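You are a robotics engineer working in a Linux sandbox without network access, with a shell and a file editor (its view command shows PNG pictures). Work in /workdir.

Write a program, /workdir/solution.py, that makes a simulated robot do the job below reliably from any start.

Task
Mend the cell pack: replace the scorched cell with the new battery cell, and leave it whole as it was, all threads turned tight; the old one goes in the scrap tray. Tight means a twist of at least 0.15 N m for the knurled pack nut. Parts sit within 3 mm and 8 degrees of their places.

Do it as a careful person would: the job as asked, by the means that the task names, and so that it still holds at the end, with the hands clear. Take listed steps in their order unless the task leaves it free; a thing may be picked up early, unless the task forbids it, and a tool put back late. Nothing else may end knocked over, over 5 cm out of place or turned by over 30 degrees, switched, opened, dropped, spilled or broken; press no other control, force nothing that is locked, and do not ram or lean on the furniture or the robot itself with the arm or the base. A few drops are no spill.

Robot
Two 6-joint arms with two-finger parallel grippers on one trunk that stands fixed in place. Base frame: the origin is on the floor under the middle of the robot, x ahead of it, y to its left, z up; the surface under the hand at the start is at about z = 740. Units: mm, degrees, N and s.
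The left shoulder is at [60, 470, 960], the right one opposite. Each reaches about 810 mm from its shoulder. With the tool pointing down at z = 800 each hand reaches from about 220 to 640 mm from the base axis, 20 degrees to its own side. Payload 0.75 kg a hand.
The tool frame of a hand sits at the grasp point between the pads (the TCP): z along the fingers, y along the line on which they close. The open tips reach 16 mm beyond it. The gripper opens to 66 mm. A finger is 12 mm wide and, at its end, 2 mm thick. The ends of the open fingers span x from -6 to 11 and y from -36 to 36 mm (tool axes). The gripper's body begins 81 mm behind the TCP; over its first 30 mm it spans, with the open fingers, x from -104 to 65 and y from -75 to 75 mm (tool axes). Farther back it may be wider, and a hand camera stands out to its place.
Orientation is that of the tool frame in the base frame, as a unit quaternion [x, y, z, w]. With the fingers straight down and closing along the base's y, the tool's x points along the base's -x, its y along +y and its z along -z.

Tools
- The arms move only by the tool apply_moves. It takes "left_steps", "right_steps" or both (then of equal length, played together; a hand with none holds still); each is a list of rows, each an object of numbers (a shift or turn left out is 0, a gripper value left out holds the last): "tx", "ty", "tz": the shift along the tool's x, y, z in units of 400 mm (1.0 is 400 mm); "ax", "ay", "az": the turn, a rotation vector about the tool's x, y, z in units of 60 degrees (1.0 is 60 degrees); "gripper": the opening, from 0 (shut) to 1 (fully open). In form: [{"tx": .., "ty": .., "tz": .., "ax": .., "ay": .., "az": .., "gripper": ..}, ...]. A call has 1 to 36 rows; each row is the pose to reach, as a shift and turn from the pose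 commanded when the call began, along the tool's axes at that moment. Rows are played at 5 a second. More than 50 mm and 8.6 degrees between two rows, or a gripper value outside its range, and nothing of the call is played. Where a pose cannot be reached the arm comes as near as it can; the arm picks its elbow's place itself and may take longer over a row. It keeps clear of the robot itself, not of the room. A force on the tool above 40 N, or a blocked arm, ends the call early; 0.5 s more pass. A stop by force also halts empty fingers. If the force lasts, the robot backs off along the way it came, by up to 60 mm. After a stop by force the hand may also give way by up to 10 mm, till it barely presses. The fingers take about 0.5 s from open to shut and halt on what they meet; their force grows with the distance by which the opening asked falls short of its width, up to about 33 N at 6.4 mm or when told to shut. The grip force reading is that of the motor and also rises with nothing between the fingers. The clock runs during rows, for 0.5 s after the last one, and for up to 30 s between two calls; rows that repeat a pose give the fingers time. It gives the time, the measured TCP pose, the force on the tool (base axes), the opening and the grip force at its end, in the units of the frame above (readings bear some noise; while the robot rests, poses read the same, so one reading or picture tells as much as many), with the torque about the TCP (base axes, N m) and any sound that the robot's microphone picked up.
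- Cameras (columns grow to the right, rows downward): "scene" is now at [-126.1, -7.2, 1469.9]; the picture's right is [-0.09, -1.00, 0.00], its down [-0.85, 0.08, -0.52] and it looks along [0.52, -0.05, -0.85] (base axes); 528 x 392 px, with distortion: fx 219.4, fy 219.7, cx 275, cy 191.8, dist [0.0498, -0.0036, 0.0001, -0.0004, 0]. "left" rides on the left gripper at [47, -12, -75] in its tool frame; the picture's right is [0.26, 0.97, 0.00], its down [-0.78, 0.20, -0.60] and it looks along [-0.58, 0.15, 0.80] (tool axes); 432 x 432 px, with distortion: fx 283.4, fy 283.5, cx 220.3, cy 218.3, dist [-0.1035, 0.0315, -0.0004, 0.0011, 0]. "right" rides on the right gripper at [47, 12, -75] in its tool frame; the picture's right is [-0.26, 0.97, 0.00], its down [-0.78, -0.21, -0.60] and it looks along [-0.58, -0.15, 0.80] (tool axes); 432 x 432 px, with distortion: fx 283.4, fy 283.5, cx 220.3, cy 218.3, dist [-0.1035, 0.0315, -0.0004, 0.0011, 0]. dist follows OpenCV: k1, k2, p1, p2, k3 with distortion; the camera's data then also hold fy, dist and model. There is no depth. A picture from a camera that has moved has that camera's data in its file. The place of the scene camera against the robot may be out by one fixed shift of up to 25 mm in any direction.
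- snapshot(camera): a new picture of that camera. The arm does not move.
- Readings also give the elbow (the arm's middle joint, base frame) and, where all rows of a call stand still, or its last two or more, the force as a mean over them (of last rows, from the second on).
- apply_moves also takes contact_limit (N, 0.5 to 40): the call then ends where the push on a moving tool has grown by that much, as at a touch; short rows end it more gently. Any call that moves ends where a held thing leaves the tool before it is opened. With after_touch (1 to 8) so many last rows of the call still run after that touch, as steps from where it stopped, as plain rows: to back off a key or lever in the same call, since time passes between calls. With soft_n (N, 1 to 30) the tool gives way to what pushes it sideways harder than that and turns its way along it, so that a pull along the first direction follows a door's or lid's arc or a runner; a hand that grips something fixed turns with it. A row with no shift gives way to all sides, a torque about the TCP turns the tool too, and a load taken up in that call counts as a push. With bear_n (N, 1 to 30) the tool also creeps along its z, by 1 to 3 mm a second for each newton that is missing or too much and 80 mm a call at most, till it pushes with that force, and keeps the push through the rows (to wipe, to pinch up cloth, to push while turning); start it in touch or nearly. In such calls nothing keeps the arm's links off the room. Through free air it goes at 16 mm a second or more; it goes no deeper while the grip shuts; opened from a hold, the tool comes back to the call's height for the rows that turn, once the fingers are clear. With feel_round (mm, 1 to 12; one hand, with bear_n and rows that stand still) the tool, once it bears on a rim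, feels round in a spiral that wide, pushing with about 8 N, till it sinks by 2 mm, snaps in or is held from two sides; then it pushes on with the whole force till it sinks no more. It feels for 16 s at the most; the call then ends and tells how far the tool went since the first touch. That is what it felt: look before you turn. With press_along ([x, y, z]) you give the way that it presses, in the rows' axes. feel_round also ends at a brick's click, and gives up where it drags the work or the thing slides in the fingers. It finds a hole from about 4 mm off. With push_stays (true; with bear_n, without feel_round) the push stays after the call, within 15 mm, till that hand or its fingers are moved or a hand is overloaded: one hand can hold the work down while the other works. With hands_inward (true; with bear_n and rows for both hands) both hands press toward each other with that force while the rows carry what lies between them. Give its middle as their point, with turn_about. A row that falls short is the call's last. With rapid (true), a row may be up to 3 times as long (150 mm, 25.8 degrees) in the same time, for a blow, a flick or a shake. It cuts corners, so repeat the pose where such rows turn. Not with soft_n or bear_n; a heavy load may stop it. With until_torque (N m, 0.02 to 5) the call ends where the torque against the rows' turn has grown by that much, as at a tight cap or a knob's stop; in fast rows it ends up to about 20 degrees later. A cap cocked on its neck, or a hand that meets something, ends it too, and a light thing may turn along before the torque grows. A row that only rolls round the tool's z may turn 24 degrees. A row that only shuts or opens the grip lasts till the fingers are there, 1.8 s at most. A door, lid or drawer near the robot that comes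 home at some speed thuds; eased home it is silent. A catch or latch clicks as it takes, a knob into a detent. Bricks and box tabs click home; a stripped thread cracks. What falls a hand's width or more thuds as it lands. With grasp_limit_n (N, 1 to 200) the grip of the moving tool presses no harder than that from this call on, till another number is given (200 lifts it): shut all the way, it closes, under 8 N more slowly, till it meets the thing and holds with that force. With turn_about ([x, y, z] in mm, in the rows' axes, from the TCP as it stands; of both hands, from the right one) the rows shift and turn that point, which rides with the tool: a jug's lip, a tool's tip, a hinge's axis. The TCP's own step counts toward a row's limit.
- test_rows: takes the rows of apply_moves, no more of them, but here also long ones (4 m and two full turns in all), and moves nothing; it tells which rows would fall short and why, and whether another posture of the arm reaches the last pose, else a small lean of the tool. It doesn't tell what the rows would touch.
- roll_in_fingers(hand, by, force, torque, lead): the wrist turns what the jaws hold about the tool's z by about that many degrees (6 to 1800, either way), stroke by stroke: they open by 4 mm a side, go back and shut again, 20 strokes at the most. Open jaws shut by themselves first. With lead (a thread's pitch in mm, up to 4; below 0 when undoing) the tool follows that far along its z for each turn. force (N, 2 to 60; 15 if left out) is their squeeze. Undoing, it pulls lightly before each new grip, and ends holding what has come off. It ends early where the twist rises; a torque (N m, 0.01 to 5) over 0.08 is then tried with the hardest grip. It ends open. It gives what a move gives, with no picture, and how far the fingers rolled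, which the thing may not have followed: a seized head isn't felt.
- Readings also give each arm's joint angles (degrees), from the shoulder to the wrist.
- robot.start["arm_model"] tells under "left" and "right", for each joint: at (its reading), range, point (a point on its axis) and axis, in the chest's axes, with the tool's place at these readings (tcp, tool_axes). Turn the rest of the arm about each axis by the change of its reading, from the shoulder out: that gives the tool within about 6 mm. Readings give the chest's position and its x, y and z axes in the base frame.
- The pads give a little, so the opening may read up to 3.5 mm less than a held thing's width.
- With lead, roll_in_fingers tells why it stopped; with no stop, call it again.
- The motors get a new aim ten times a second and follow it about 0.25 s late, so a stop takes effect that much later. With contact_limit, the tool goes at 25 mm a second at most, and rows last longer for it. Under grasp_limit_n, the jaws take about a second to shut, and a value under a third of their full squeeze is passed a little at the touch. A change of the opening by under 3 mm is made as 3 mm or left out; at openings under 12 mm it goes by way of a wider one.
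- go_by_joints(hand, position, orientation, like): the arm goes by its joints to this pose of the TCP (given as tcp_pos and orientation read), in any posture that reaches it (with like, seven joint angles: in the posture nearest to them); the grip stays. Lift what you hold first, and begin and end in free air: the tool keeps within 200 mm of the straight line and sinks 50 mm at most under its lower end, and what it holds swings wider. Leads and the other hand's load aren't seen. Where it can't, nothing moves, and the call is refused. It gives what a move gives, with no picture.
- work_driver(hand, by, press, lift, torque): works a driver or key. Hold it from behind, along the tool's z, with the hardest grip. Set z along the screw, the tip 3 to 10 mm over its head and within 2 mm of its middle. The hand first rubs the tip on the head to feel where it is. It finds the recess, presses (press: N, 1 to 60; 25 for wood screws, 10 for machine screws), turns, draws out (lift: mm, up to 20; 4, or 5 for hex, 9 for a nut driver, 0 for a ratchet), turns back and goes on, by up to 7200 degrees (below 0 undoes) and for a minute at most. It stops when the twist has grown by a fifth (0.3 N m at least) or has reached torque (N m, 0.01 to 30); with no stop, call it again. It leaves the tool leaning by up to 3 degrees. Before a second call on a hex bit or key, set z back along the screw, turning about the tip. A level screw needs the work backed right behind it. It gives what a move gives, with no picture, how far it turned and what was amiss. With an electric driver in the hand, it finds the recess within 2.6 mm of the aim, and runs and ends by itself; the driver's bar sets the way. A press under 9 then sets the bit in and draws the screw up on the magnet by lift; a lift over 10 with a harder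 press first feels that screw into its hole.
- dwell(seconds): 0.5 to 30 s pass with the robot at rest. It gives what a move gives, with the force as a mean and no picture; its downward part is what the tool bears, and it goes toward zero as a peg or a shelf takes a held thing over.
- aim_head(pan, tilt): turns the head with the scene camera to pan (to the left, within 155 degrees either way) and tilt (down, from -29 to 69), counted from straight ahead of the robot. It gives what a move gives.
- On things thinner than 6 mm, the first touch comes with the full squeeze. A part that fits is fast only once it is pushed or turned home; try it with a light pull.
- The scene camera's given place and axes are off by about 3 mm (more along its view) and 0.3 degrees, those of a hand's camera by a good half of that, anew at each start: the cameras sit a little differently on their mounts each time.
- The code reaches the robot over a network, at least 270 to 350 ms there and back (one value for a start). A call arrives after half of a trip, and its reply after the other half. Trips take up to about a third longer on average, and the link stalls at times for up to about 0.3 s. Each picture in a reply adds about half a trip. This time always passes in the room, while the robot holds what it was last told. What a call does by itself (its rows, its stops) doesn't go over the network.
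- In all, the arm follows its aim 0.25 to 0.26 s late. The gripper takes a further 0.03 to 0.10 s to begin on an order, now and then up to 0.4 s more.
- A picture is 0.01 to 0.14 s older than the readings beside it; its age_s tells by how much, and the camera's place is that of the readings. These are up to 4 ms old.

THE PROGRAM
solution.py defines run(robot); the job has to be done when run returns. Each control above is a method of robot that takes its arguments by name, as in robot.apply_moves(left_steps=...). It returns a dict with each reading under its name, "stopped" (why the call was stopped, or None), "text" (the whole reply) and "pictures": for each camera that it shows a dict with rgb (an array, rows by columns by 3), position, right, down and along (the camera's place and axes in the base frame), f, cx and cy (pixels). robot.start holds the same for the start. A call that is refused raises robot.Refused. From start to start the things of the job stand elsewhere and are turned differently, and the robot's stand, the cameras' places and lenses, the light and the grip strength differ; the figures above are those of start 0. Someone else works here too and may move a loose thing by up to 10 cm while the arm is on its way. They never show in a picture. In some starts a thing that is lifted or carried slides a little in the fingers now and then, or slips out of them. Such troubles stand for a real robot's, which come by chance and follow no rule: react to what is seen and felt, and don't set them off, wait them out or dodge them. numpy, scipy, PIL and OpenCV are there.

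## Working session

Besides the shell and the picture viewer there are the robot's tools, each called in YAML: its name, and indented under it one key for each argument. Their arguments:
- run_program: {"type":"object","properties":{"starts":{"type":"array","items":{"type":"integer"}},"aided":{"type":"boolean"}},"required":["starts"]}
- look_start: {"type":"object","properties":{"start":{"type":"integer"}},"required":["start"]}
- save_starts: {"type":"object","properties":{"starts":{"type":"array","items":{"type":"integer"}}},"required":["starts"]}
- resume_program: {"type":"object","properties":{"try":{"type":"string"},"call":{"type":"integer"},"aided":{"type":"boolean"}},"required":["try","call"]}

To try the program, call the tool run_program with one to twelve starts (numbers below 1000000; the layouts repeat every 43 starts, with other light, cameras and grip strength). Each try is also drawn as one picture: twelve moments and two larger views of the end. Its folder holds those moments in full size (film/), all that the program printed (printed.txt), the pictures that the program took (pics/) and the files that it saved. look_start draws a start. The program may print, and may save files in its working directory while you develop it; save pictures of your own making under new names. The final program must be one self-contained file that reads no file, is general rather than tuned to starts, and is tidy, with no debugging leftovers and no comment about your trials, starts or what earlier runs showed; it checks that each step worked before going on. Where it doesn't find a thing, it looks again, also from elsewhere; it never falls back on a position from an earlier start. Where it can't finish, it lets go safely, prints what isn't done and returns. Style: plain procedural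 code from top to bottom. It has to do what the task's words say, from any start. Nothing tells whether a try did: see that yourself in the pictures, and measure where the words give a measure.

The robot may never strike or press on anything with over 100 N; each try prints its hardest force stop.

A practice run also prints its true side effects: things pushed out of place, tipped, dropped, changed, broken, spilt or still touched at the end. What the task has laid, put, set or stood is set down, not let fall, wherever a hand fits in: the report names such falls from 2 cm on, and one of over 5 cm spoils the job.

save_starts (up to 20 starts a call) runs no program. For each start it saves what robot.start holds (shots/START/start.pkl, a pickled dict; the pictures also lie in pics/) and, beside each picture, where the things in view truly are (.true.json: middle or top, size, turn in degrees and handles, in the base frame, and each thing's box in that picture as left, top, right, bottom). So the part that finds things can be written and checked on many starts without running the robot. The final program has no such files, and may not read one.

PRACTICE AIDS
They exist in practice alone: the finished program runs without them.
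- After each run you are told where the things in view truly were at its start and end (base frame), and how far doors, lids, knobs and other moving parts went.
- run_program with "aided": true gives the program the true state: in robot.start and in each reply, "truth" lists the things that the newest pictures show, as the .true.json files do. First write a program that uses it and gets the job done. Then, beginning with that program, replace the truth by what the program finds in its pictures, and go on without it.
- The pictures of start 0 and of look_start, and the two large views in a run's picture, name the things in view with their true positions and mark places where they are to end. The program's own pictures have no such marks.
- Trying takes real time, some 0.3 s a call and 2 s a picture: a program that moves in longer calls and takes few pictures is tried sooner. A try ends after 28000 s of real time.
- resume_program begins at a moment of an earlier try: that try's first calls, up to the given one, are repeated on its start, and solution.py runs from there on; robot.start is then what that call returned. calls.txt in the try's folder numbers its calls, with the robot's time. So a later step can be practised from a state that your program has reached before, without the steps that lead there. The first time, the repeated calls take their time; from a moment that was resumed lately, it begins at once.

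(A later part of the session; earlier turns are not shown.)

```bash
cd /workdir/runs/004_start0; ls -R . | head -40; cat calls.txt; grep -v -E "^(chest|head|\[|right_(mom|wid|grip|elb)|left_(wid|grip|elb))" printed.txt | cut -c1-1500 | head -120
```

```text
.:
calls.txt
film
film.png
log.pkl
pics
printed.txt
solution.py

./film:
00_0s.png
01_0s.png
02_6s.png
03_6s.png
04_6s.png
05_12s.png
06_12s.png
07_17s.png
08_17s.png
09_17s.png
10_19s.png
11_19s.png

./pics:
000_left.json
000_left.png
000_right.json
000_right.png
000_scene.json
000_scene.png
002_right.json
002_right.png
007_left.json
007_left.png
010_left.json
010_left.png
013_left.json
013_left.png
016_left.json
016_left.png
1 1.9 s apply_moves
2 2.3 s snapshot
3 5.7 s apply_moves
4 7.2 s aim_head
5 9.9 s apply_moves
6 10.2 s snapshot
7 11.7 s apply_moves
8 12.0 s snapshot
9 13.6 s apply_moves
10 15.1 s apply_moves
11 15.4 s snapshot
12 17.1 s apply_moves
13 17.4 s snapshot
14 19.3 s apply_moves
/workdir/runs/004_start0 ['.link', 'solution.py', 'printed.txt', 'pics'] True ['Refused', '__class__', '__delattr__', '__dict__', '__dir__', '__doc__', '__eq__', '__firstlineno__', '__format__', '__ge__', '__getattr__', '__getattribute__', '__getstate__', '__gt__', '__hash__', '__init__', '__init_subclass__', '__le__', '__lt__', '__module__', '__ne__', '__new__', '__reduce__', '__reduce_ex__', '__repr__', '__setattr__', '__sizeof__', '__static_attributes__', '__str__', '__subclasshook__', '__weakref__', '_answer', '_n', 'start']
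GO right [380, -30, 900] [-0.041  0.939  0.015  0.342]
time: 1.9
left_tcp_pos: [324.3, 264.1, 1113.1]
left_orientation: [0.0, 1.0, 0.004, -0.005]
left_wrist_force: [1.6, -0.9, 2.0]
left_moment: [0.08, 0.13, -0.03]
left_joint angles: [37.9, -3.3, 0.0, 83.7, 0.0, 100.4, 37.8]
right_tcp_pos: [381.7, -30.1, 908.3]
right_orientation: [-0.033, 0.939, 0.02, 0.341]
right_wrist_force: [1.1, 0.9, 2.6]
right_joint angles: [65.6, 29.5, 0.0, 86.3, -45.1, 51.6, 86.5]
right joints allow a turn about the tool's z of: [80.0, -260.0]
taken dict_keys(['stopped', 'text', 'taken', 'truth', 'pictures'])
GO right [300, -350, 1000] [0. 1. 0. 0.]
time: 5.7
left_tcp_pos: [324.3, 264.1, 1113.0]
left_orientation: [0.0, 1.0, 0.004, -0.005]
left_wrist_force: [0.8, 0.2, 1.6]
left_moment: [0.02, 0.13, 0.01]
left_joint angles: [37.9, -3.3, 0.0, 83.7, 0.0, 100.4, 37.8]
right_tcp_pos: [302.0, -349.0, 998.5]
right_orientation: [0.002, 1.0, 0.006, 0.0]
right_wrist_force: [4.1, 3.9, 1.2]
right_joint angles: [26.0, -15.5, 0.0, 118.4, 0.7, 76.9, 25.9]
right joints allow a turn about the tool's z of: [150.0, -200.0]
time: 7.2
left_tcp_pos: [324.3, 264.1, 1112.9]
left_orientation: [0.0, 1.0, 0.004, -0.005]
left_wrist_force: [0.7, -0.1, 0.5]
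left_moment: [0.04, 0.11, 0.0]
left_joint angles: [37.9, -3.3, 0.0, 83.8, 0.0, 100.4, 37.8]
right_tcp_pos: [301.4, -349.1, 998.5]
right_orientation: [0.002, 1.0, 0.007, -0.002]
right_wrist_force: [4.3, 2.8, -0.1]
right_joint angles: [26.0, -15.5, 0.0, 118.4, 0.9, 77.0, 25.9]
GO left [262, 131, 900] [0. 1. 0. 0.]
time: 9.9
left_tcp_pos: [265.4, 131.3, 904.7]
left_orientation: [-0.001, 1.0, -0.002, 0.003]
left_wrist_force: [0.8, -0.1, 2.3]
left_moment: [0.1, 0.14, 0.01]
left_joint angles: [58.8, 13.3, 0.0, 103.3, -0.1, 63.2, 59.0]
right_tcp_pos: [301.0, -349.3, 998.4]
right_orientation: [0.001, 1.0, 0.007, -0.002]
right_wrist_force: [4.0, 2.9, 0.2]
right_joint angles: [26.0, -15.6, 0.0, 118.5, 0.9, 77.1, 25.9]
left joints allow a turn about the tool's z of: [230.0, -110.0]
GO left [262, 131, 870] [0. 1. 0. 0.]
time: 11.7
left_tcp_pos: [265.3, 129.2, 875.4]
left_orientation: [-0.002, 1.0, -0.001, 0.003]
left_wrist_force: [0.1, -1.0, 1.8]
left_moment: [0.11, 0.15, 0.02]
left_joint angles: [59.0, 16.2, 0.0, 105.2, -0.1, 58.4, 59.3]
right_tcp_pos: [300.8, -349.5, 998.4]
right_orientation: [0.001, 1.0, 0.007, -0.002]
right_wrist_force: [3.6, 3.0, 0.9]
right_joint angles: [26.0, -15.6, 0.0, 118.5, 0.9, 77.1, 25.9]
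left joints allow a turn about the tool's z of: [230.0, -110.0]
GO left [200, 131, 880] [0. 1. 0. 0.]
time: 13.6
left_tcp_pos: [202.9, 130.1, 874.4]
left_orientation: [0.001, 1.0, 0.009, 0.0]
left_wrist_force: [2.5, -6.8, -1.4]
left_moment: [0.12, 0.1, 0.0]
left_joint angles: [67.4, 12.3, 0.0, 111.3, -0.4, 57.3, 67.5]
right_tcp_pos: [300.7, -349.6, 998.4]
right_orientation: [0.001, 1.0, 0.007, -0.002]
right_wrist_force: [4.2, 1.9, -0.5]
right_joint angles: [26.0, -15.6, 0.0, 118.5, 0.9, 77.1, 25.9]
left joints allow a turn about the tool's z of: [240.0, -100.0]
GO left [205, 131, 820] [0. 1. 0. 0.]
time: 15.1
left_tcp_pos: [207.6, 128.5, 824.4]
left_orientation: [0.0, 1.0, -0.002, 0.004]
left_wrist_force: [0.1, -1.2, 2.8]
left_moment: [0.13, 0.11, 0.04]
left_joint angles: [66.8, 18.1, 0.0, 114.5, -0.5, 47.1, 67.1]
right_tcp_pos: [300.5, -349.6, 998.4]
right_orientation: [0.001, 1.0, 0.007, -0.002]
right_wrist_force: [3.5, 1.6, -0.1]
right_joint angles: [26.0, -15.6, 0.0, 118.5, 0.9, 77.1, 25.9]
left joints allow a turn about the tool's z of: [20.0, -20.0]
GO left [205, 150, 790] [0.174 0.985 0.    0.   ]
time: 17.1
left_tcp_pos: [208.1, 141.3, 803.1]
left_orientation: [0.12, 0.993, 0.0, 0.004]
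left_wrist_force: [0.2, -1.2, 2.0]
left_moment: [0.09, 0.11, 0.07]
left_joint angles: [66.0, 19.4, 0.0, 117.8, -0.7, 42.6, 52.6]
left hand out of reach, approached as far as the arm can: row 3 (row 3: the arm would meet the robot's body; short by 10.0 mm and 6.0 degrees)
right_tcp_pos: [300.4, -349.7, 998.4]
right_orientation: [0.002, 1.0, 0.007, -0.002]
right_wrist_force: [3.5, 2.1, -0.1]
right_joint angles: [26.0, -15.7, 0.0, 118.6, 0.9, 77.1, 25.9]
left joints allow a turn about the tool's z of: [0.0, -20.0]
GO left [205, 150, 900] [0.174 0.985 0.    0.   ]
time: 19.3
left_tcp_pos: [206.0, 147.9, 899.7]
left_orientation: [0.123, 0.992, 0.013, -0.002]
left_wrist_force: [0.4, -0.6, -4.1]
left_moment: [-0.09, -0.11, 0.02]
left_joint angles: [65.9, 7.7, 0.0, 112.3, -0.7, 61.5, 52.1]
right_tcp_pos: [300.3, -349.8, 998.4]
right_orientation: [0.002, 1.0, 0.007, -0.004]
right_wrist_force: [1.6, 1.7, -0.4]
right_joint angles: [26.0, -15.7, 0.0, 118.6, 0.9, 77.1, 25.9]
left joints allow a turn about the tool's z of: [220.0, -120.0]
```

View /workdir/runs/004_start0/film.png

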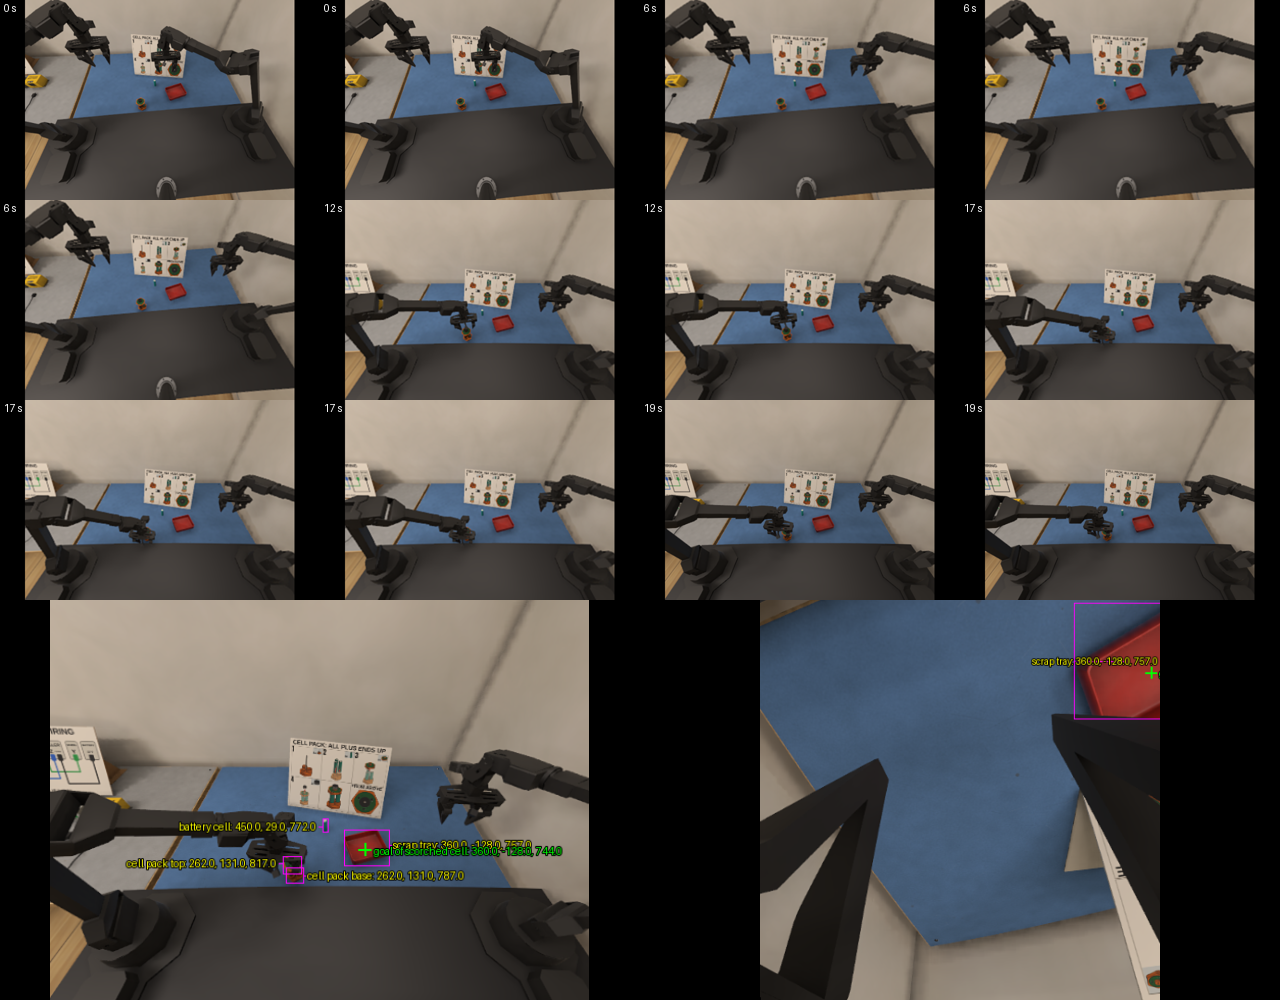

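```bash
cd /workdir; cat > mont.py <<'E'
import sys,cv2,numpy as np
def mont(ims,out,cols=3,scale=1.0,rot=False,labels=None):
    L=[]
    for i,im in enumerate(ims):
        lab=labels[i] if labels else (im.split('/')[-1] if isinstance(im,str) else str(i))
        if isinstance(im,str): im=cv2.imread(im)
        if rot: im=im[::-1,::-1]
        im=cv2.resize(im,None,fx=scale,fy=scale,interpolation=cv2.INTER_CUBIC if scale>1 else cv2.INTER_AREA)
        cv2.putText(im,lab,(3,14),0,0.45,(0,255,255),1)
        L.append(im)
    h=max(i.shape[0] for i in L); w=max(i.shape[1] for i in L)
    rows=(len(L)+cols-1)//cols
    M=np.zeros((rows*h,cols*w,3),np.uint8)
    for i,im in enumerate(L): M[(i//cols)*h:(i//cols)*h+im.shape[0],(i%cols)*w:(i%cols)*w+im.shape[1]]=im
    cv2.imwrite(out,M)
if __name__=='__main__':
    mont(sys.argv[5:],sys.argv[1],int(sys.argv[2]),float(sys.argv[3]),int(sys.argv[4]))
E
cd runs/004_start0/pics; python3 /workdir/mont.py /tmp/a.png 1 2.2 1 002_right.png; python3 /workdir/mont.py /tmp/b.png 2 1.5 1 007_left.png 010_left.png 013_left.png 016_left.png
```

```text
(no output)
```

View /tmp/a.png

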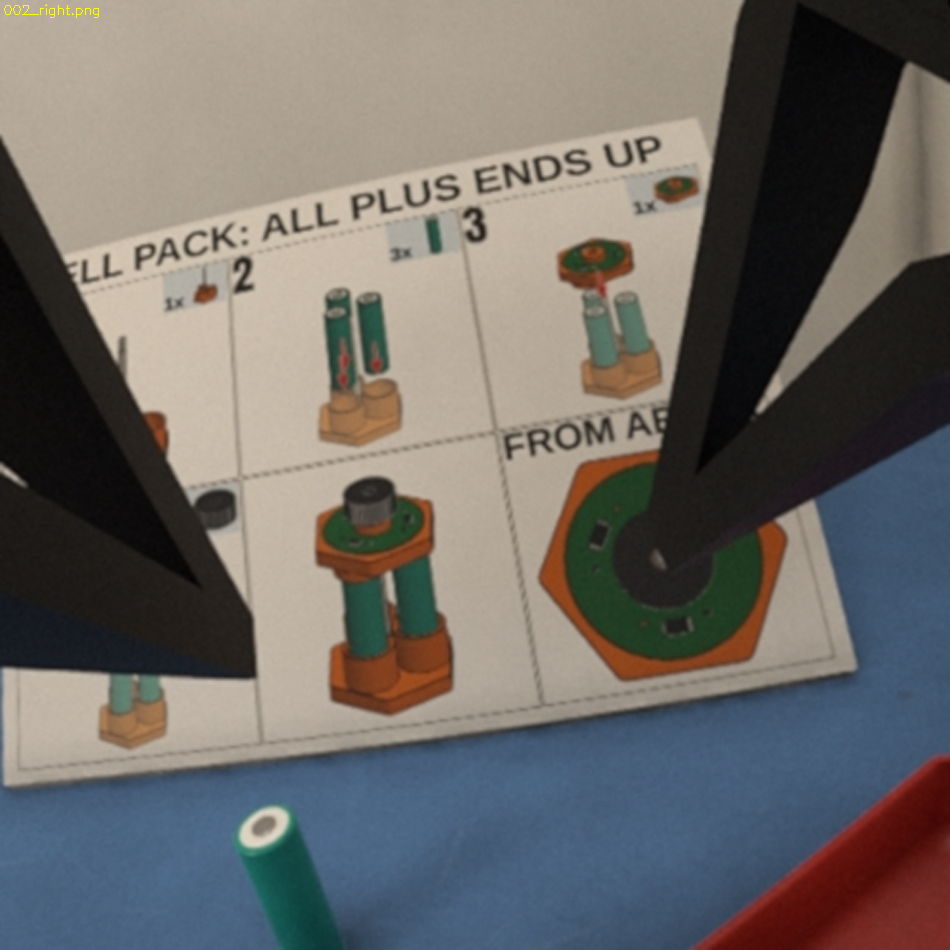

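View /tmp/b.png

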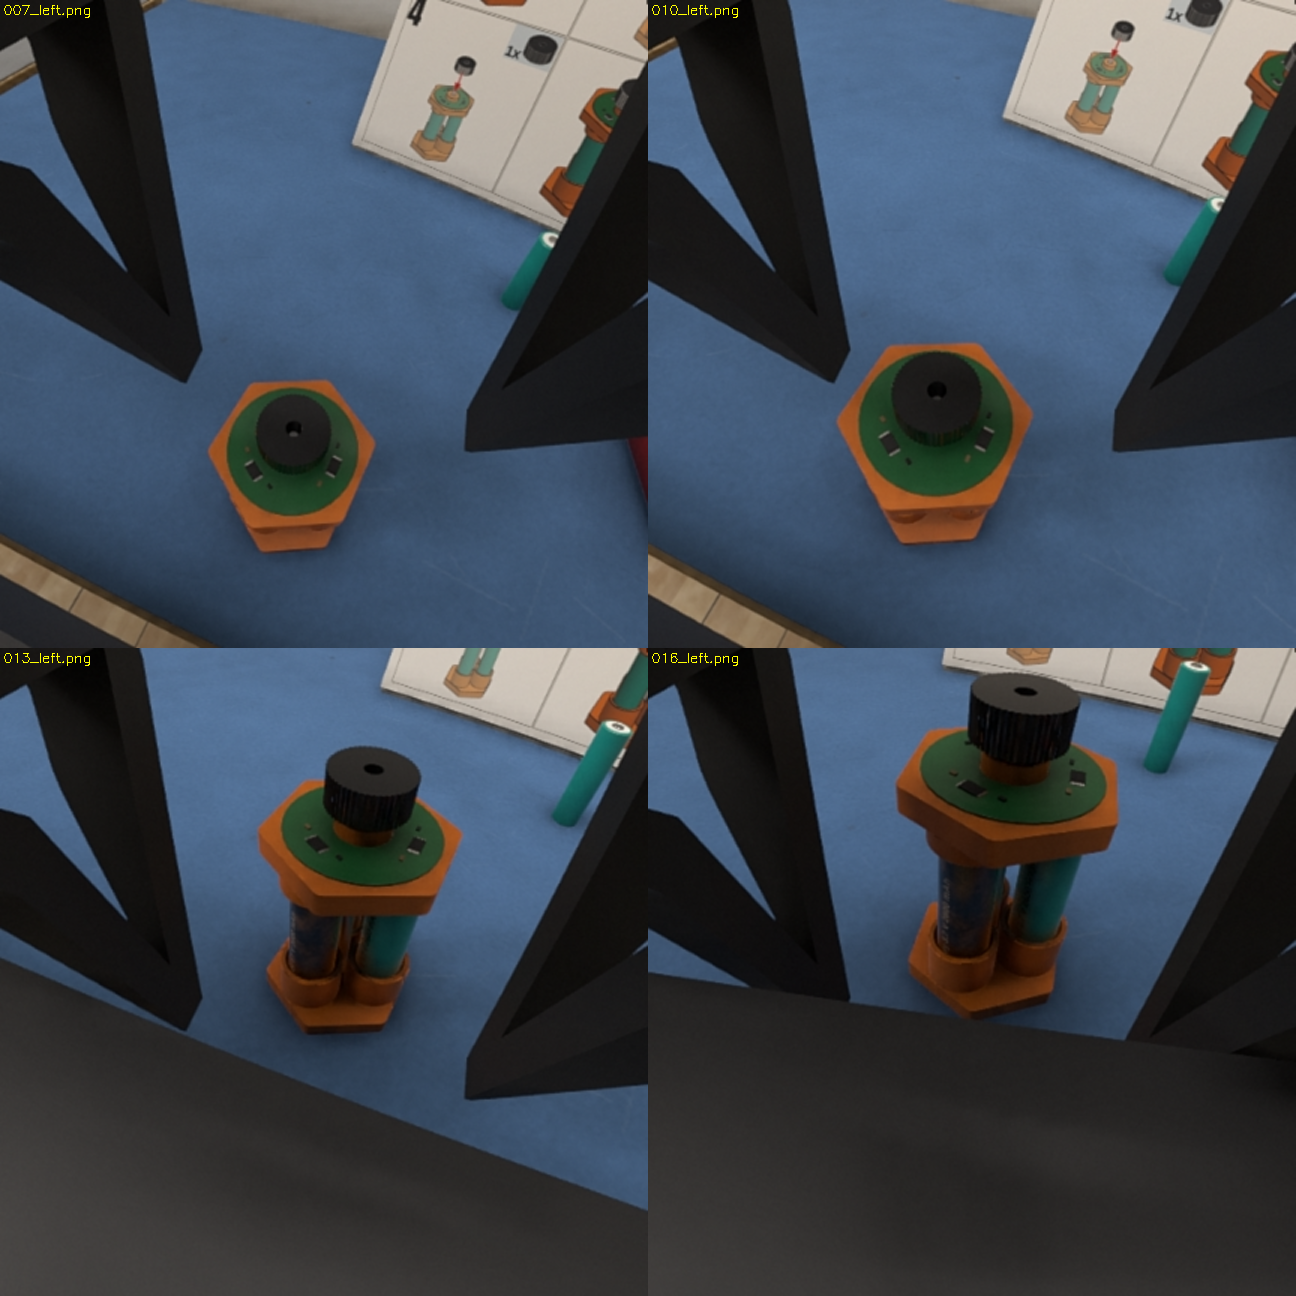

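```bash
cd /workdir; python3 -c "
from mont import *
import pickle
ims=[pickle.load(open(f'shots/{s}/start.pkl','rb'))['pictures']['scene']['rgb'][:,:,::-1].copy() for s in range(40)]
print(set(i.shape for i in ims))
mont(ims[2:32],'/tmp/a.png',5,0.62,labels=[str(i) for i in range(2,32)])
"
```

```text
{(392, 528, 3)}
```

View /tmp/a.png

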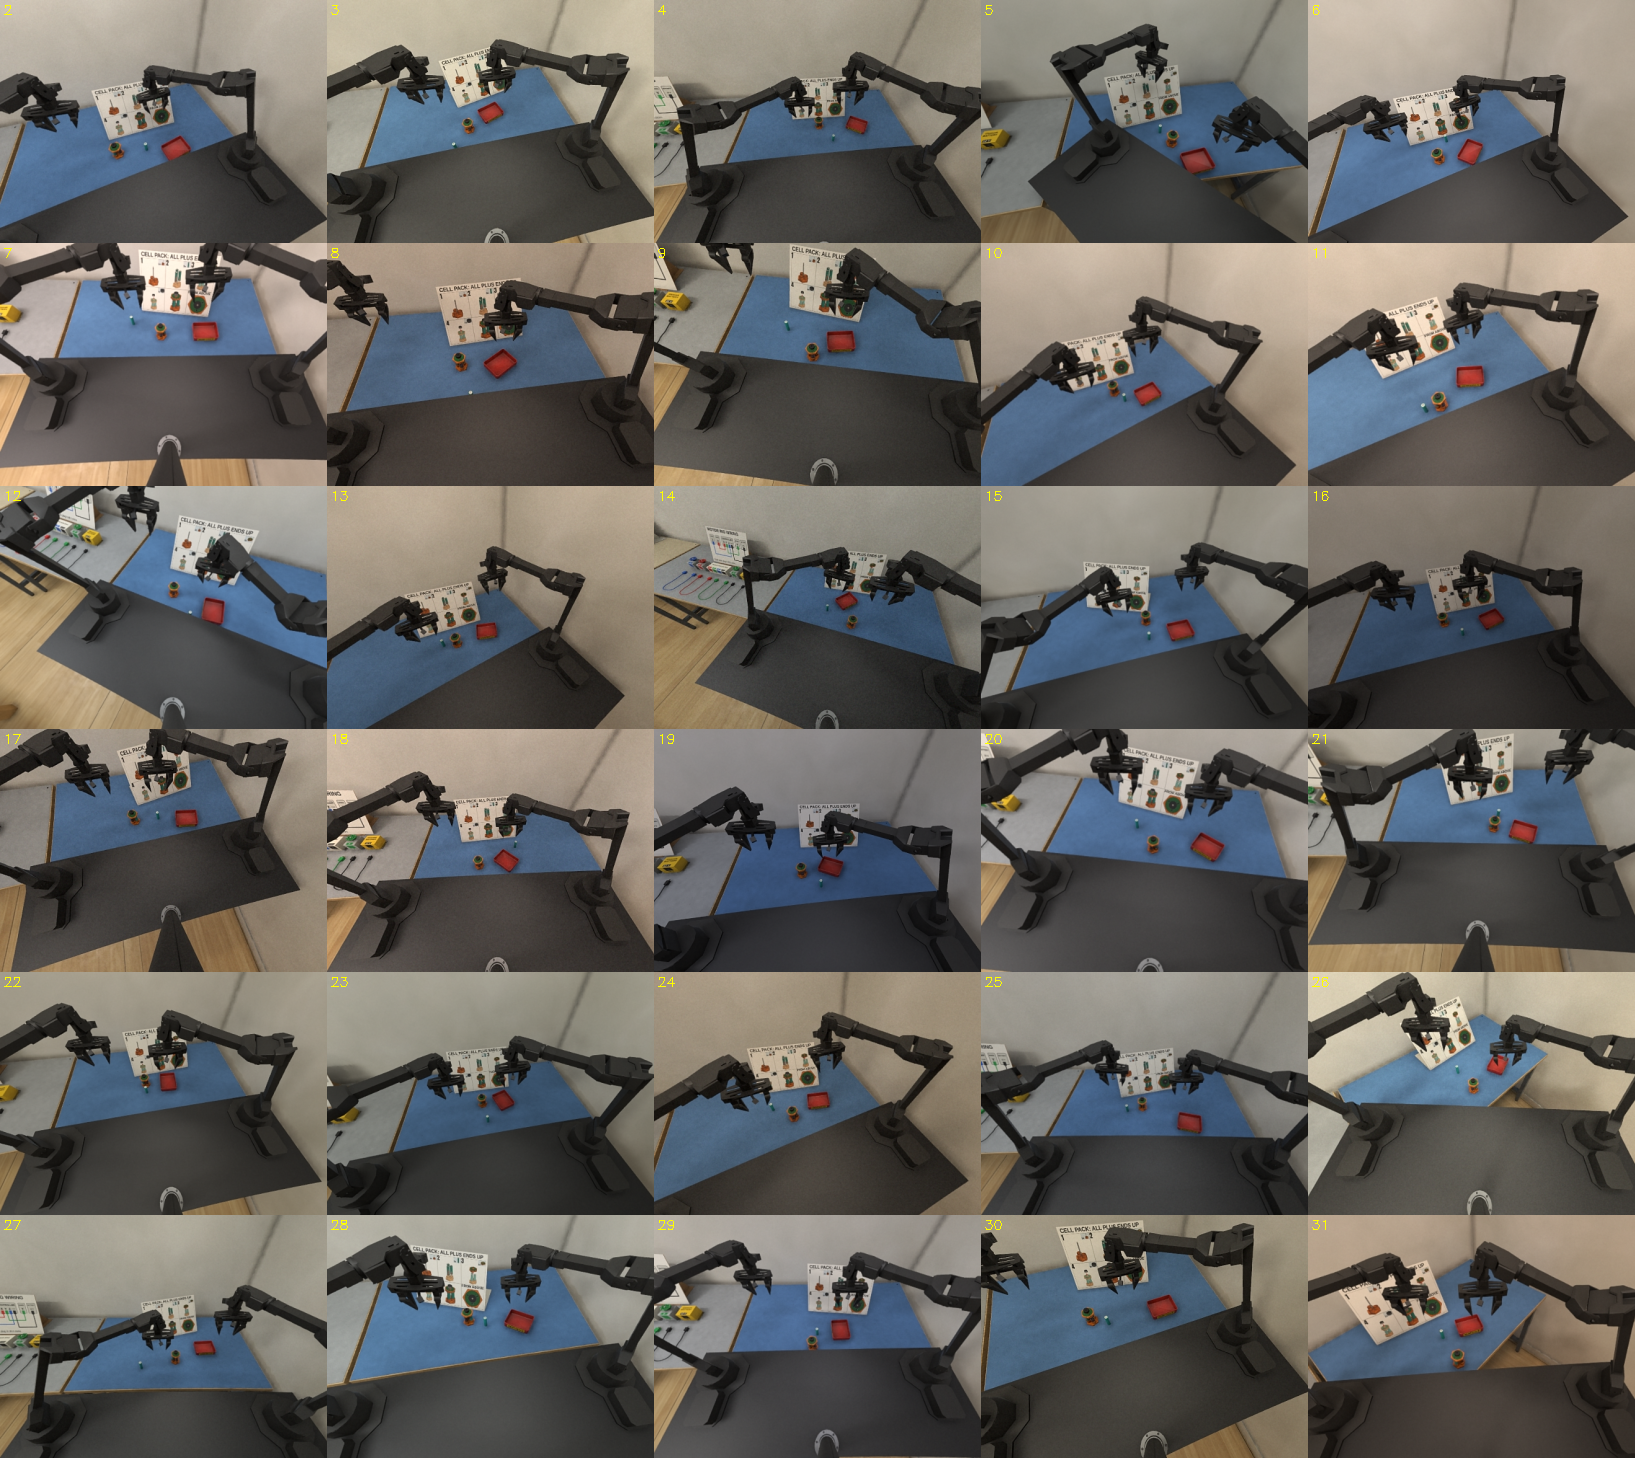

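```bash
cd /workdir; cat > lib0.py <<'E'
import numpy as np, pickle
from scipy.spatial.transform import Rotation as Rot
J6=[0,1,3,4,5,6]
def T(R=None,p=None):
    M=np.eye(4)
    if R is not None: M[:3,:3]=R
    if p is not None: M[:3,3]=p
    return M
def rv(v): return Rot.from_rotvec(v,degrees=True).as_matrix()
def vr(R): return Rot.from_matrix(R).as_rotvec(degrees=True)
inv=np.linalg.inv
DOWN=np.diag([-1.,1,-1])
def ori(yaw,pitch=0,roll=0): return rv([0,0,yaw])@rv([0,-pitch,0])@DOWN@rv([0,0,roll])
def pose(r,h): return T(Rot.from_quat(r[h+'_orientation']).as_matrix(),r[h+'_tcp_pos'])
def fk(m,q,jac=False,frames=False):
    M=T(p=[0,0,960.]); ax=[];pt=[]
    for k,j in enumerate(J6):
        a=np.array(m['axis'][j]);a/=np.linalg.norm(a);p=np.array(m['point'][j])
        ax.append(M[:3,:3]@a);pt.append(M[:3,:3]@p+M[:3,3])
        R=rv(a*(q[k]-m['at'][j])); M=M@T(R,p-R@p)
    M=M@T(Rot.from_matrix(np.array(m['tool_axes']).T).as_matrix(),m['tcp'])
    if frames: return M,np.array(ax),np.array(pt)
    if not jac: return M
    ax=np.array(ax);pt=np.array(pt)
    return M,np.vstack([np.cross(ax,M[:3,3]-pt).T*np.pi/180,ax.T])
def ik(m,G,q):
    q=np.array(q,float)
    for i in range(30):
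        M,J=fk(m,q,True)
        e=np.r_[G[:3,3]-M[:3,3],vr(G[:3,:3]@M[:3,:3].T)]
        d=np.linalg.solve(J.T@J+1e-5*np.eye(6),J.T@e); q+=d*min(1,20/max(abs(d).max(),1e-9))
        if abs(e).max()<1e-4: break
    return q
def joints(r,h): return np.array(r[h+'_joint angles'])[J6]
class B:
    def __init__(s,robot):
        s.r=robot; s.last=robot.start; s.log=[('start',None,robot.start)]
        s.cmd={h:pose(robot.start,h) for h in('left','right')}
        s.model=robot.start.get('arm_model')
    def rows(s,h,Gs,grip=None):
        out=[]
        for G in Gs:
            D=inv(s.cmd[h])@G
            row=dict(zip(['tx','ty','tz','ax','ay','az'],map(float,np.r_[D[:3,3]/400,vr(D[:3,:3])/60])))
            if grip is not None: row['gripper']=grip
            out.append(row)
        return out
    def play(s,h,Gs,grip=None,**kw):
        r=s.r.apply_moves(**{h+'_steps':s.rows(h,Gs,grip)},**kw)
        s.cmd[h]=Gs[-1].copy(); s.last=r
        odd=[l for l in r['text'].split('\n') if 'out of reach' in l]
        if odd or r['stopped']: print('!!',odd,r['stopped']); s.cmd[h]=pose(r,h)
        s.log.append(('move',{k:v.copy() for k,v in s.cmd.items()},r)); return r
    def go(s,h,G,grip=None,step=30,**kw):
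        A=s.cmd[h].copy(); d=G[:3,3]-A[:3,3]; w=vr(A[:3,:3].T@G[:3,:3])
        n=int(max(np.linalg.norm(d)/step,np.linalg.norm(w)/8))+1
        Gs=[T(A[:3,:3]@rv(w*i/n),A[:3,3]+d*i/n) for i in range(1,n+1)]
        for k in range(0,n,20): r=s.play(h,Gs[k:k+20],grip,**kw)
        return r
    def call(s,name,**kw):
        r=getattr(s.r,name)(**kw); s.log.append((name,{k:v.copy() for k,v in s.cmd.items()},r))
        if 'time' in r: s.last=r
        return r
    def snap(s,c):
        r=s.r.snapshot(camera=c); s.log.append(('snap',(c,s.last),r)); return r['pictures'][c]
    def save(s): pickle.dump(s.log,open('log.pkl','wb'))
E
cat > solution.py <<'E'
import sys; sys.path.insert(0,'/workdir')
from lib0 import *
def run(robot):
    b=B(robot); rng=np.random.default_rng(0)
    P=np.array([t for t in robot.start['truth'] if t['name']=='cell pack base'][0]['centre']) if isinstance(robot.start['truth'],list) else None
    P[2]=0
    park={'left':T(ori(0),[300,330,1050]),'right':T(ori(0),[300,-330,1050])}
    for h in park: b.go(h,park[h])
    b.call('aim_head',pan=0,tilt=55); b.snap('scene')
    for h,sg in(('left',-1),('right',1)):
        b.go(h,T(ori(0),P+[0,0,950]))
        for yaw in (-30,10,50,90,130):
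            y=sg*yaw; u=np.array([np.cos(np.radians(y)),np.sin(np.radians(y)),0])
            for back,z in((0,900),(0,865),(40,850),(60,830)):
                b.go(h,T(ori(y),P-back*u+[0,0,z])); b.snap(h)
            b.go(h,T(ori(y),P-60*u+[0,0,900]))
        G=T(ori(sg*50),P+[0,0,875]); b.go(h,G)
        q=ik(b.model[h],G,joints(b.last,h))
        for j in range(6):
            for d in(-1,1):
                q2=q.copy(); q2[j]+=d*[2.5,1.5,2,5,5,10][j]
                G2=fk(b.model[h],q2)
                b.go(h,G2,step=10); b.go(h,G,step=10); b.snap(h)
        b.go(h,T(ori(0),P+[0,0,950]))
        b.go(h,park[h])
    b.save()
E
```

```text
(no output)
```

run_program:
  starts: [1]
  aided: true

```text
start 1: the program ran to its end; ended at 201 s after 174 calls; force stops 0; side effects: none; picture: runs/005_start1/film.png
truly, at the start (base frame, mm): cell pack base middle [332.0, -8.0, 787.0], turned -92.0 degrees; battery cell middle [339.0, -22.0, 780.0], turned -92.0 degrees; battery cell middle [338.0, 161.0, 772.0], turned -91.0 degrees; cell pack top middle [332.0, -8.0, 817.0], turned -92.0 degrees; knurled pack nut middle [332.0, -8.0, 834.0], turned -92.0 degrees; scorched cell middle [316.0, -8.0, 780.0], turned -92.0 degrees; scrap top [382.0, -201.0, 744.0], turned -50.0 degrees; scrap tray middle [382.0, -201.0, 757.0], turned -50.0 degrees; leaflet middle [626.0, -51.0, 873.0], turned -97.0 degrees
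truly, at the end (base frame, mm): cell pack base middle [332.0, -8.0, 787.0], turned -92.0 degrees; battery cell middle [338.0, 161.0, 772.0], turned -91.0 degrees; cell pack top middle [332.0, -8.0, 817.0], turned -92.0 degrees; knurled pack nut middle [332.0, -8.0, 834.0], turned -92.0 degrees; scorched cell middle [316.0, -8.0, 780.0], turned -92.0 degrees; scrap top [382.0, -201.0, 744.0], turned -50.0 degrees; scrap tray middle [382.0, -201.0, 757.0], turned -50.0 degrees
```

```bash
cd /workdir; cat runs/005_start1/printed.txt; cat > an1.py <<'E'
from lib0 import *
from mont import *
np.set_printoptions(precision=2,suppress=True,linewidth=200)
L=pickle.load(open('runs/005_start1/log.pkl','rb'))
m=L[0][2]['arm_model']
pics=[(c,r['pictures'][c[0]]) for k,c,r in L if k=='snap']
mont([p['rgb'][:,:,::-1].copy() for c,p in pics[1:21:1]][::1][2:20:2]+[pics[36][1]['rgb'][:,:,::-1].copy(),pics[44][1]['rgb'][:,:,::-1].copy(),pics[52][1]['rgb'][:,:,::-1].copy()],'/tmp/a.png',4,0.9,True)
n=0
prev=None
for k,c,r in L:
    if k=='move':
        h='left'
        if prev is not None and np.allclose(prev,c[h]): continue
        prev=c[h]
        q=joints(r,h); qm=ik(m[h],pose(r,h),q); qc=ik(m[h],c[h],q)
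        n+=1
        if n>22: print('fkerr',fk(m[h],q)[:3,3]-r[h+'_tcp_pos'],'meas-cmd',qm-qc,np.array(r[h+'_tcp_pos'])-c[h][:3,3],r[h+'_wrist_force'],r[h+'_moment'])
E
python3 an1.py
```

```text
fkerr [-0.05  0.37 -0.16] meas-cmd [-0.14 -0.24 -0.21 -0.1   0.21  0.03] [1.6 0.5 3.4] [-4.8, 9.6, -1.1] [-0.13, -0.11, 0.0]
fkerr [-0.49 -0.53  0.46] meas-cmd [-0.13  0.16 -1.68 -0.08  1.05  0.04] [ 3.1 -2.4  7.1] [0.5, -1.5, 2.1] [0.16, 0.04, 0.02]
fkerr [-0.46  0.25 -0.46] meas-cmd [-0.08  1.76 -0.66 -0.08  0.16  0.25] [  0.39   1.26 -13.2 ] [7.1, -10.6, -2.1] [0.19, 0.04, -0.01]
fkerr [-0.16 -0.03 -0.46] meas-cmd [-0.02  1.3  -0.92  0.08  0.45  0.26] [ 0.13 -0.26 -7.6 ] [6.0, -8.4, -1.1] [0.16, 0.09, 0.01]
fkerr [-0.05 -0.04 -0.1 ] meas-cmd [ 0.02  1.36  0.18 -0.01 -0.27  0.07] [ -0.97   1.14 -13.6 ] [1.0, -1.4, -4.8] [-0.1, -0.12, 0.0]
fkerr [-0.3  -0.05  0.22] meas-cmd [ 0.02 -0.38  0.26 -0.23 -0.    0.01] [0.2 0.8 2.3] [-5.3, 9.1, -0.5] [-0.17, -0.08, -0.06]
fkerr [ 0.58  0.02 -0.23] meas-cmd [-0.03 -0.08 -0.24 -0.13  0.13 -0.05] [ 1.01 -0.22  2.  ] [-5.7, 8.1, -1.7] [-0.15, -0.11, 0.03]
fkerr [ 0.19 -0.03 -0.1 ] meas-cmd [-0.07 -0.13 -0.12 -0.13  0.05 -0.1 ] [1.2 0.1 1.8] [1.3, -3.2, 2.2] [0.13, 0.01, 0.02]
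fkerr [-0.    0.09  0.33] meas-cmd [-0.14 -0.18  0.08 -0.23 -0.02  0.04] [1.91 1.01 1.3 ] [-2.8, 6.5, 0.6] [0.01, -0.06, -0.02]
fkerr [ 0.32 -0.19  0.5 ] meas-cmd [ 0.17 -0.09 -0.07 -0.23  0.04  0.06] [-0.6 -0.7  1.2] [-1.8, 5.4, 0.8] [-0.07, -0.07, -0.02]
fkerr [ 0.05  0.12 -0.3 ] meas-cmd [ 0.13  1.33 -0.06 -0.13  0.05 -0.  ] [ -1.51   1.07 -12.43] [6.2, -11.2, -1.6] [0.13, 0.1, 0.02]
fkerr [ 0.18 -0.07  0.49] meas-cmd [ 0.16 -0.2  -0.25 -0.2   0.17  0.03] [-0.3 -1.1  3.2] [-3.1, 7.1, -0.5] [-0.02, -0.05, 0.02]
fkerr [ 0.26  0.06 -0.05] meas-cmd [ 0.17 -0.08 -0.39 -0.31  0.32  0.33] [-0.11 -1.    2.77] [-3.7, 7.7, -0.5] [-0.06, 0.0, -0.01]
fkerr [ 0.07 -0.19  0.37] meas-cmd [ 0.17  1.45 -0.88 -0.28  0.62  0.32] [-0.8  0.1 -9.4] [-1.6, 2.7, -2.7] [-0.18, -0.12, 0.01]
fkerr [-0.03 -0.09  0.42] meas-cmd [ 0.17  1.49 -0.25 -0.3   0.54  0.32] [ -1.99   2.24 -13.25] [1.2, -2.5, -3.3] [0.0, -0.01, 0.01]
fkerr [-0.02 -0.07  0.55] meas-cmd [ 0.14  1.43 -0.39 -0.12  0.17  0.27] [ -1.4   0.5 -11.7] [6.5, -11.7, -0.9] [0.15, 0.11, 0.02]
fkerr [-0.03 -0.27  0.32] meas-cmd [ 0.13  1.24 -0.87 -0.2   0.31  0.22] [-0.03 -0.96 -7.36] [4.3, -8.2, -1.2] [-0.19, -0.06, 0.0]
fkerr [-0.1  -0.18  0.28] meas-cmd [ 0.16  1.25  0.4  -0.3   0.11  0.27] [ -2.5   3.4 -14. ] [2.7, -3.7, -3.3] [0.18, 0.09, -0.04]
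fkerr [-0.31  0.13 -0.68] meas-cmd [ 0.12  1.25 -0.68  0.21  0.53  0.11] [-1.95 -0.25 -8.54] [-1.3, 1.8, -2.6] [-0.15, -0.05, 0.02]
fkerr [-0.18 -0.18  0.12] meas-cmd [ 0.14  1.18 -0.69 -0.35  0.6   0.14] [-0.5  0.7 -7.8] [0.4, 0.8, -1.2] [-0.04, -0.08, 0.0]
fkerr [-0.41 -0.17  0.01] meas-cmd [ 0.13  1.22 -0.48 -0.4   0.26  0.21] [-0.28  0.69 -9.33] [5.1, -7.4, -0.5] [0.04, -0.02, -0.01]
fkerr [-0.07 -0.46  0.8 ] meas-cmd [ 0.09  1.15 -0.18  0.16  0.04  0.16] [ -1.8   0.3 -10.1] [5.4, -10.3, -1.9] [0.02, 0.07, -0.02]
fkerr [-0.4  -0.29  0.3 ] meas-cmd [ 0.12  1.1   0.   -0.18  0.49  0.21] [ -2.21   2.73 -11.05] [2.6, -5.8, -2.4] [0.17, 0.09, 0.03]
fkerr [-0.21 -0.39 -0.3 ] meas-cmd [ 0.12  0.95 -0.12 -0.34 -0.31  0.13] [ 0.1 -0.1 -8.5] [2.4, -3.9, -2.8] [-0.19, -0.06, -0.01]
fkerr [-0.07 -0.31  0.37] meas-cmd [ 0.14  0.94 -0.47 -0.24 -0.09  0.17] [ 0.11 -1.03 -6.57] [0.8, -0.9, -1.9] [-0.17, -0.14, -0.03]
fkerr [ 0.05 -0.2   0.14] meas-cmd [ 0.14  0.87 -0.38 -0.12  0.72  0.11] [-1.9  1.4 -6.4] [2.1, -4.3, -2.0] [0.21, 0.06, 0.0]
fkerr [-0.    0.01 -0.29] meas-cmd [ 0.15  0.84 -0.31 -0.31  0.31  0.36] [-0.79  0.71 -6.5 ] [4.4, -7.2, -0.3] [0.21, 0.06, 0.0]
fkerr [-0.27 -0.1  -0.11] meas-cmd [ 0.09  0.98 -0.42 -0.23  0.31 -0.08] [-0.4  0.6 -7.2] [-0.1, 0.3, -2.2] [-0.18, -0.03, 0.01]
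fkerr [-0.31 -0.23  0.54] meas-cmd [ 0.07  0.85 -0.25 -0.21  0.03 -0.13] [-0.11  0.29 -6.9 ] [3.6, -6.7, 0.4] [0.2, 0.05, -0.04]
fkerr [-0.42 -0.44  0.34] meas-cmd [ 0.1   0.85 -0.29 -0.36  0.11  0.37] [ 0.   0.5 -6.7] [0.0, -0.9, -1.2] [-0.18, -0.06, -0.01]
fkerr [-0.5  -0.48 -0.57] meas-cmd [ 0.11  0.98  1.18 -0.23 -0.84 -0.24] [ -0.9   1.  -15.6] [1.3, -2.9, -3.3] [-0.2, -0.07, 0.0]
fkerr [0.1  0.28 0.13] meas-cmd [ 0.11  0.15  0.34  0.38 -0.98  0.32] [ 1.1 -2.8 -2.5] [5.0, -3.2, 1.1] [-0.09, -0.19, -0.02]
```

View /tmp/a.png

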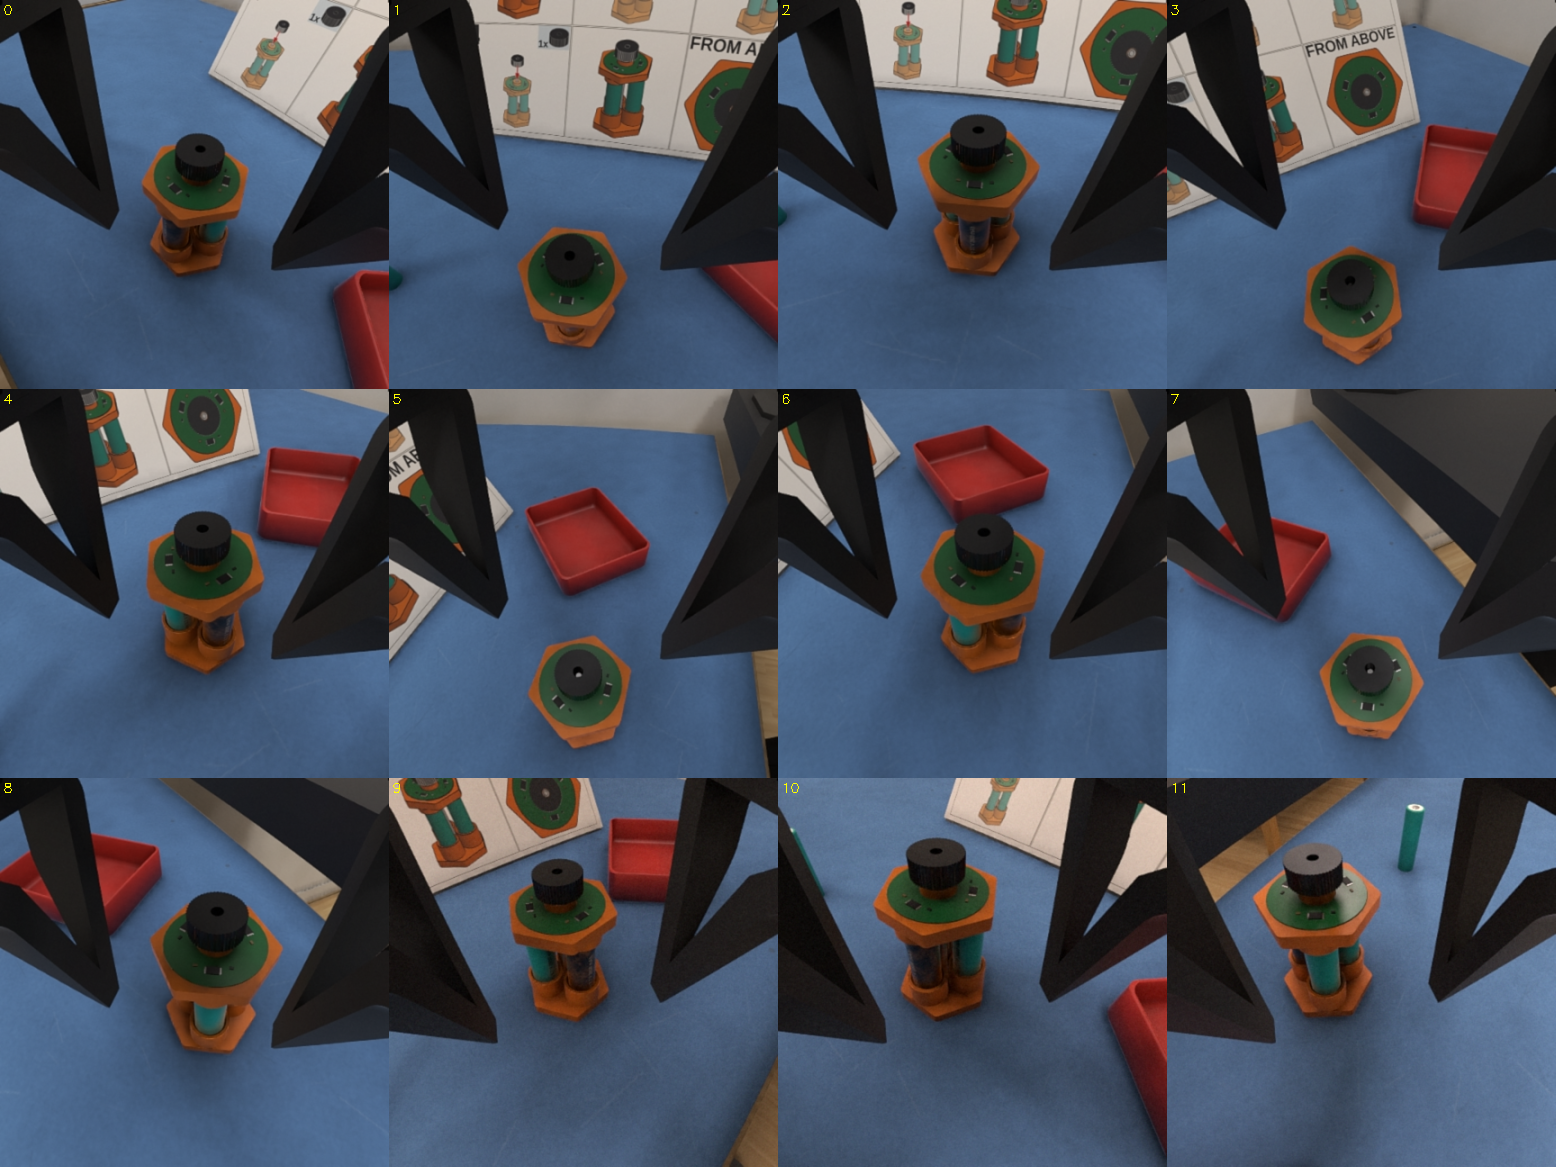

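```bash
cd /workdir; cat > an2.py <<'E'
from lib0 import *
from mont import *
import cv2
np.set_printoptions(precision=2,suppress=True,linewidth=200)
L=pickle.load(open('runs/005_start1/log.pkl','rb'))
pics=[(c,r['pictures'][c[0]]) for k,c,r in L if k=='snap']
def camT(p): return T(Rot.from_matrix(np.array([p['right'],p['down'],p['along']]).T).as_matrix(),p['position'])
def proj(p,X):
    return cv2.projectPoints(np.array(X,float),np.zeros(3),np.zeros(3),np.array([[p['f'],0,p['cx']],[0,p['fy'],p['cy']],[0,0,1]]),p['dist'])[0][:,0]
ims=[]
for i in (8,44):
    (h,r),p=pics[i]
    M=inv(pose(r,h))@camT(p); print(M)
    X=np.array([[x,y,z,1] for x in(-6,6) for y in(-33,33) for z in (16,0,-20)])
    u=proj(p,(inv(M)@X.T).T[:,:3])
    im=cv2.resize((255*(p['rgb'][:,:,::-1]/255.)**0.55).astype(np.uint8),None,fx=3.5,fy=3.5,interpolation=cv2.INTER_CUBIC)
    for a in u: cv2.circle(im,tuple(((a+.5)*3.5).astype(int)),3,(0,0,255),-1)
    ims.append(im[200:1200])
mont(ims,'/tmp/a.png',1,0.8,True)
E
python3 an2.py
```

```text
[[  0.26  -0.78  -0.58  47.05]
 [  0.97   0.2    0.15 -11.85]
 [ -0.    -0.6    0.8  -74.9 ]
 [  0.     0.     0.     1.  ]]
[[ -0.26  -0.77  -0.58  45.84]
 [  0.97  -0.21  -0.15  12.85]
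 [ -0.    -0.6    0.8  -74.44]
 [  0.     0.     0.     1.  ]]
```

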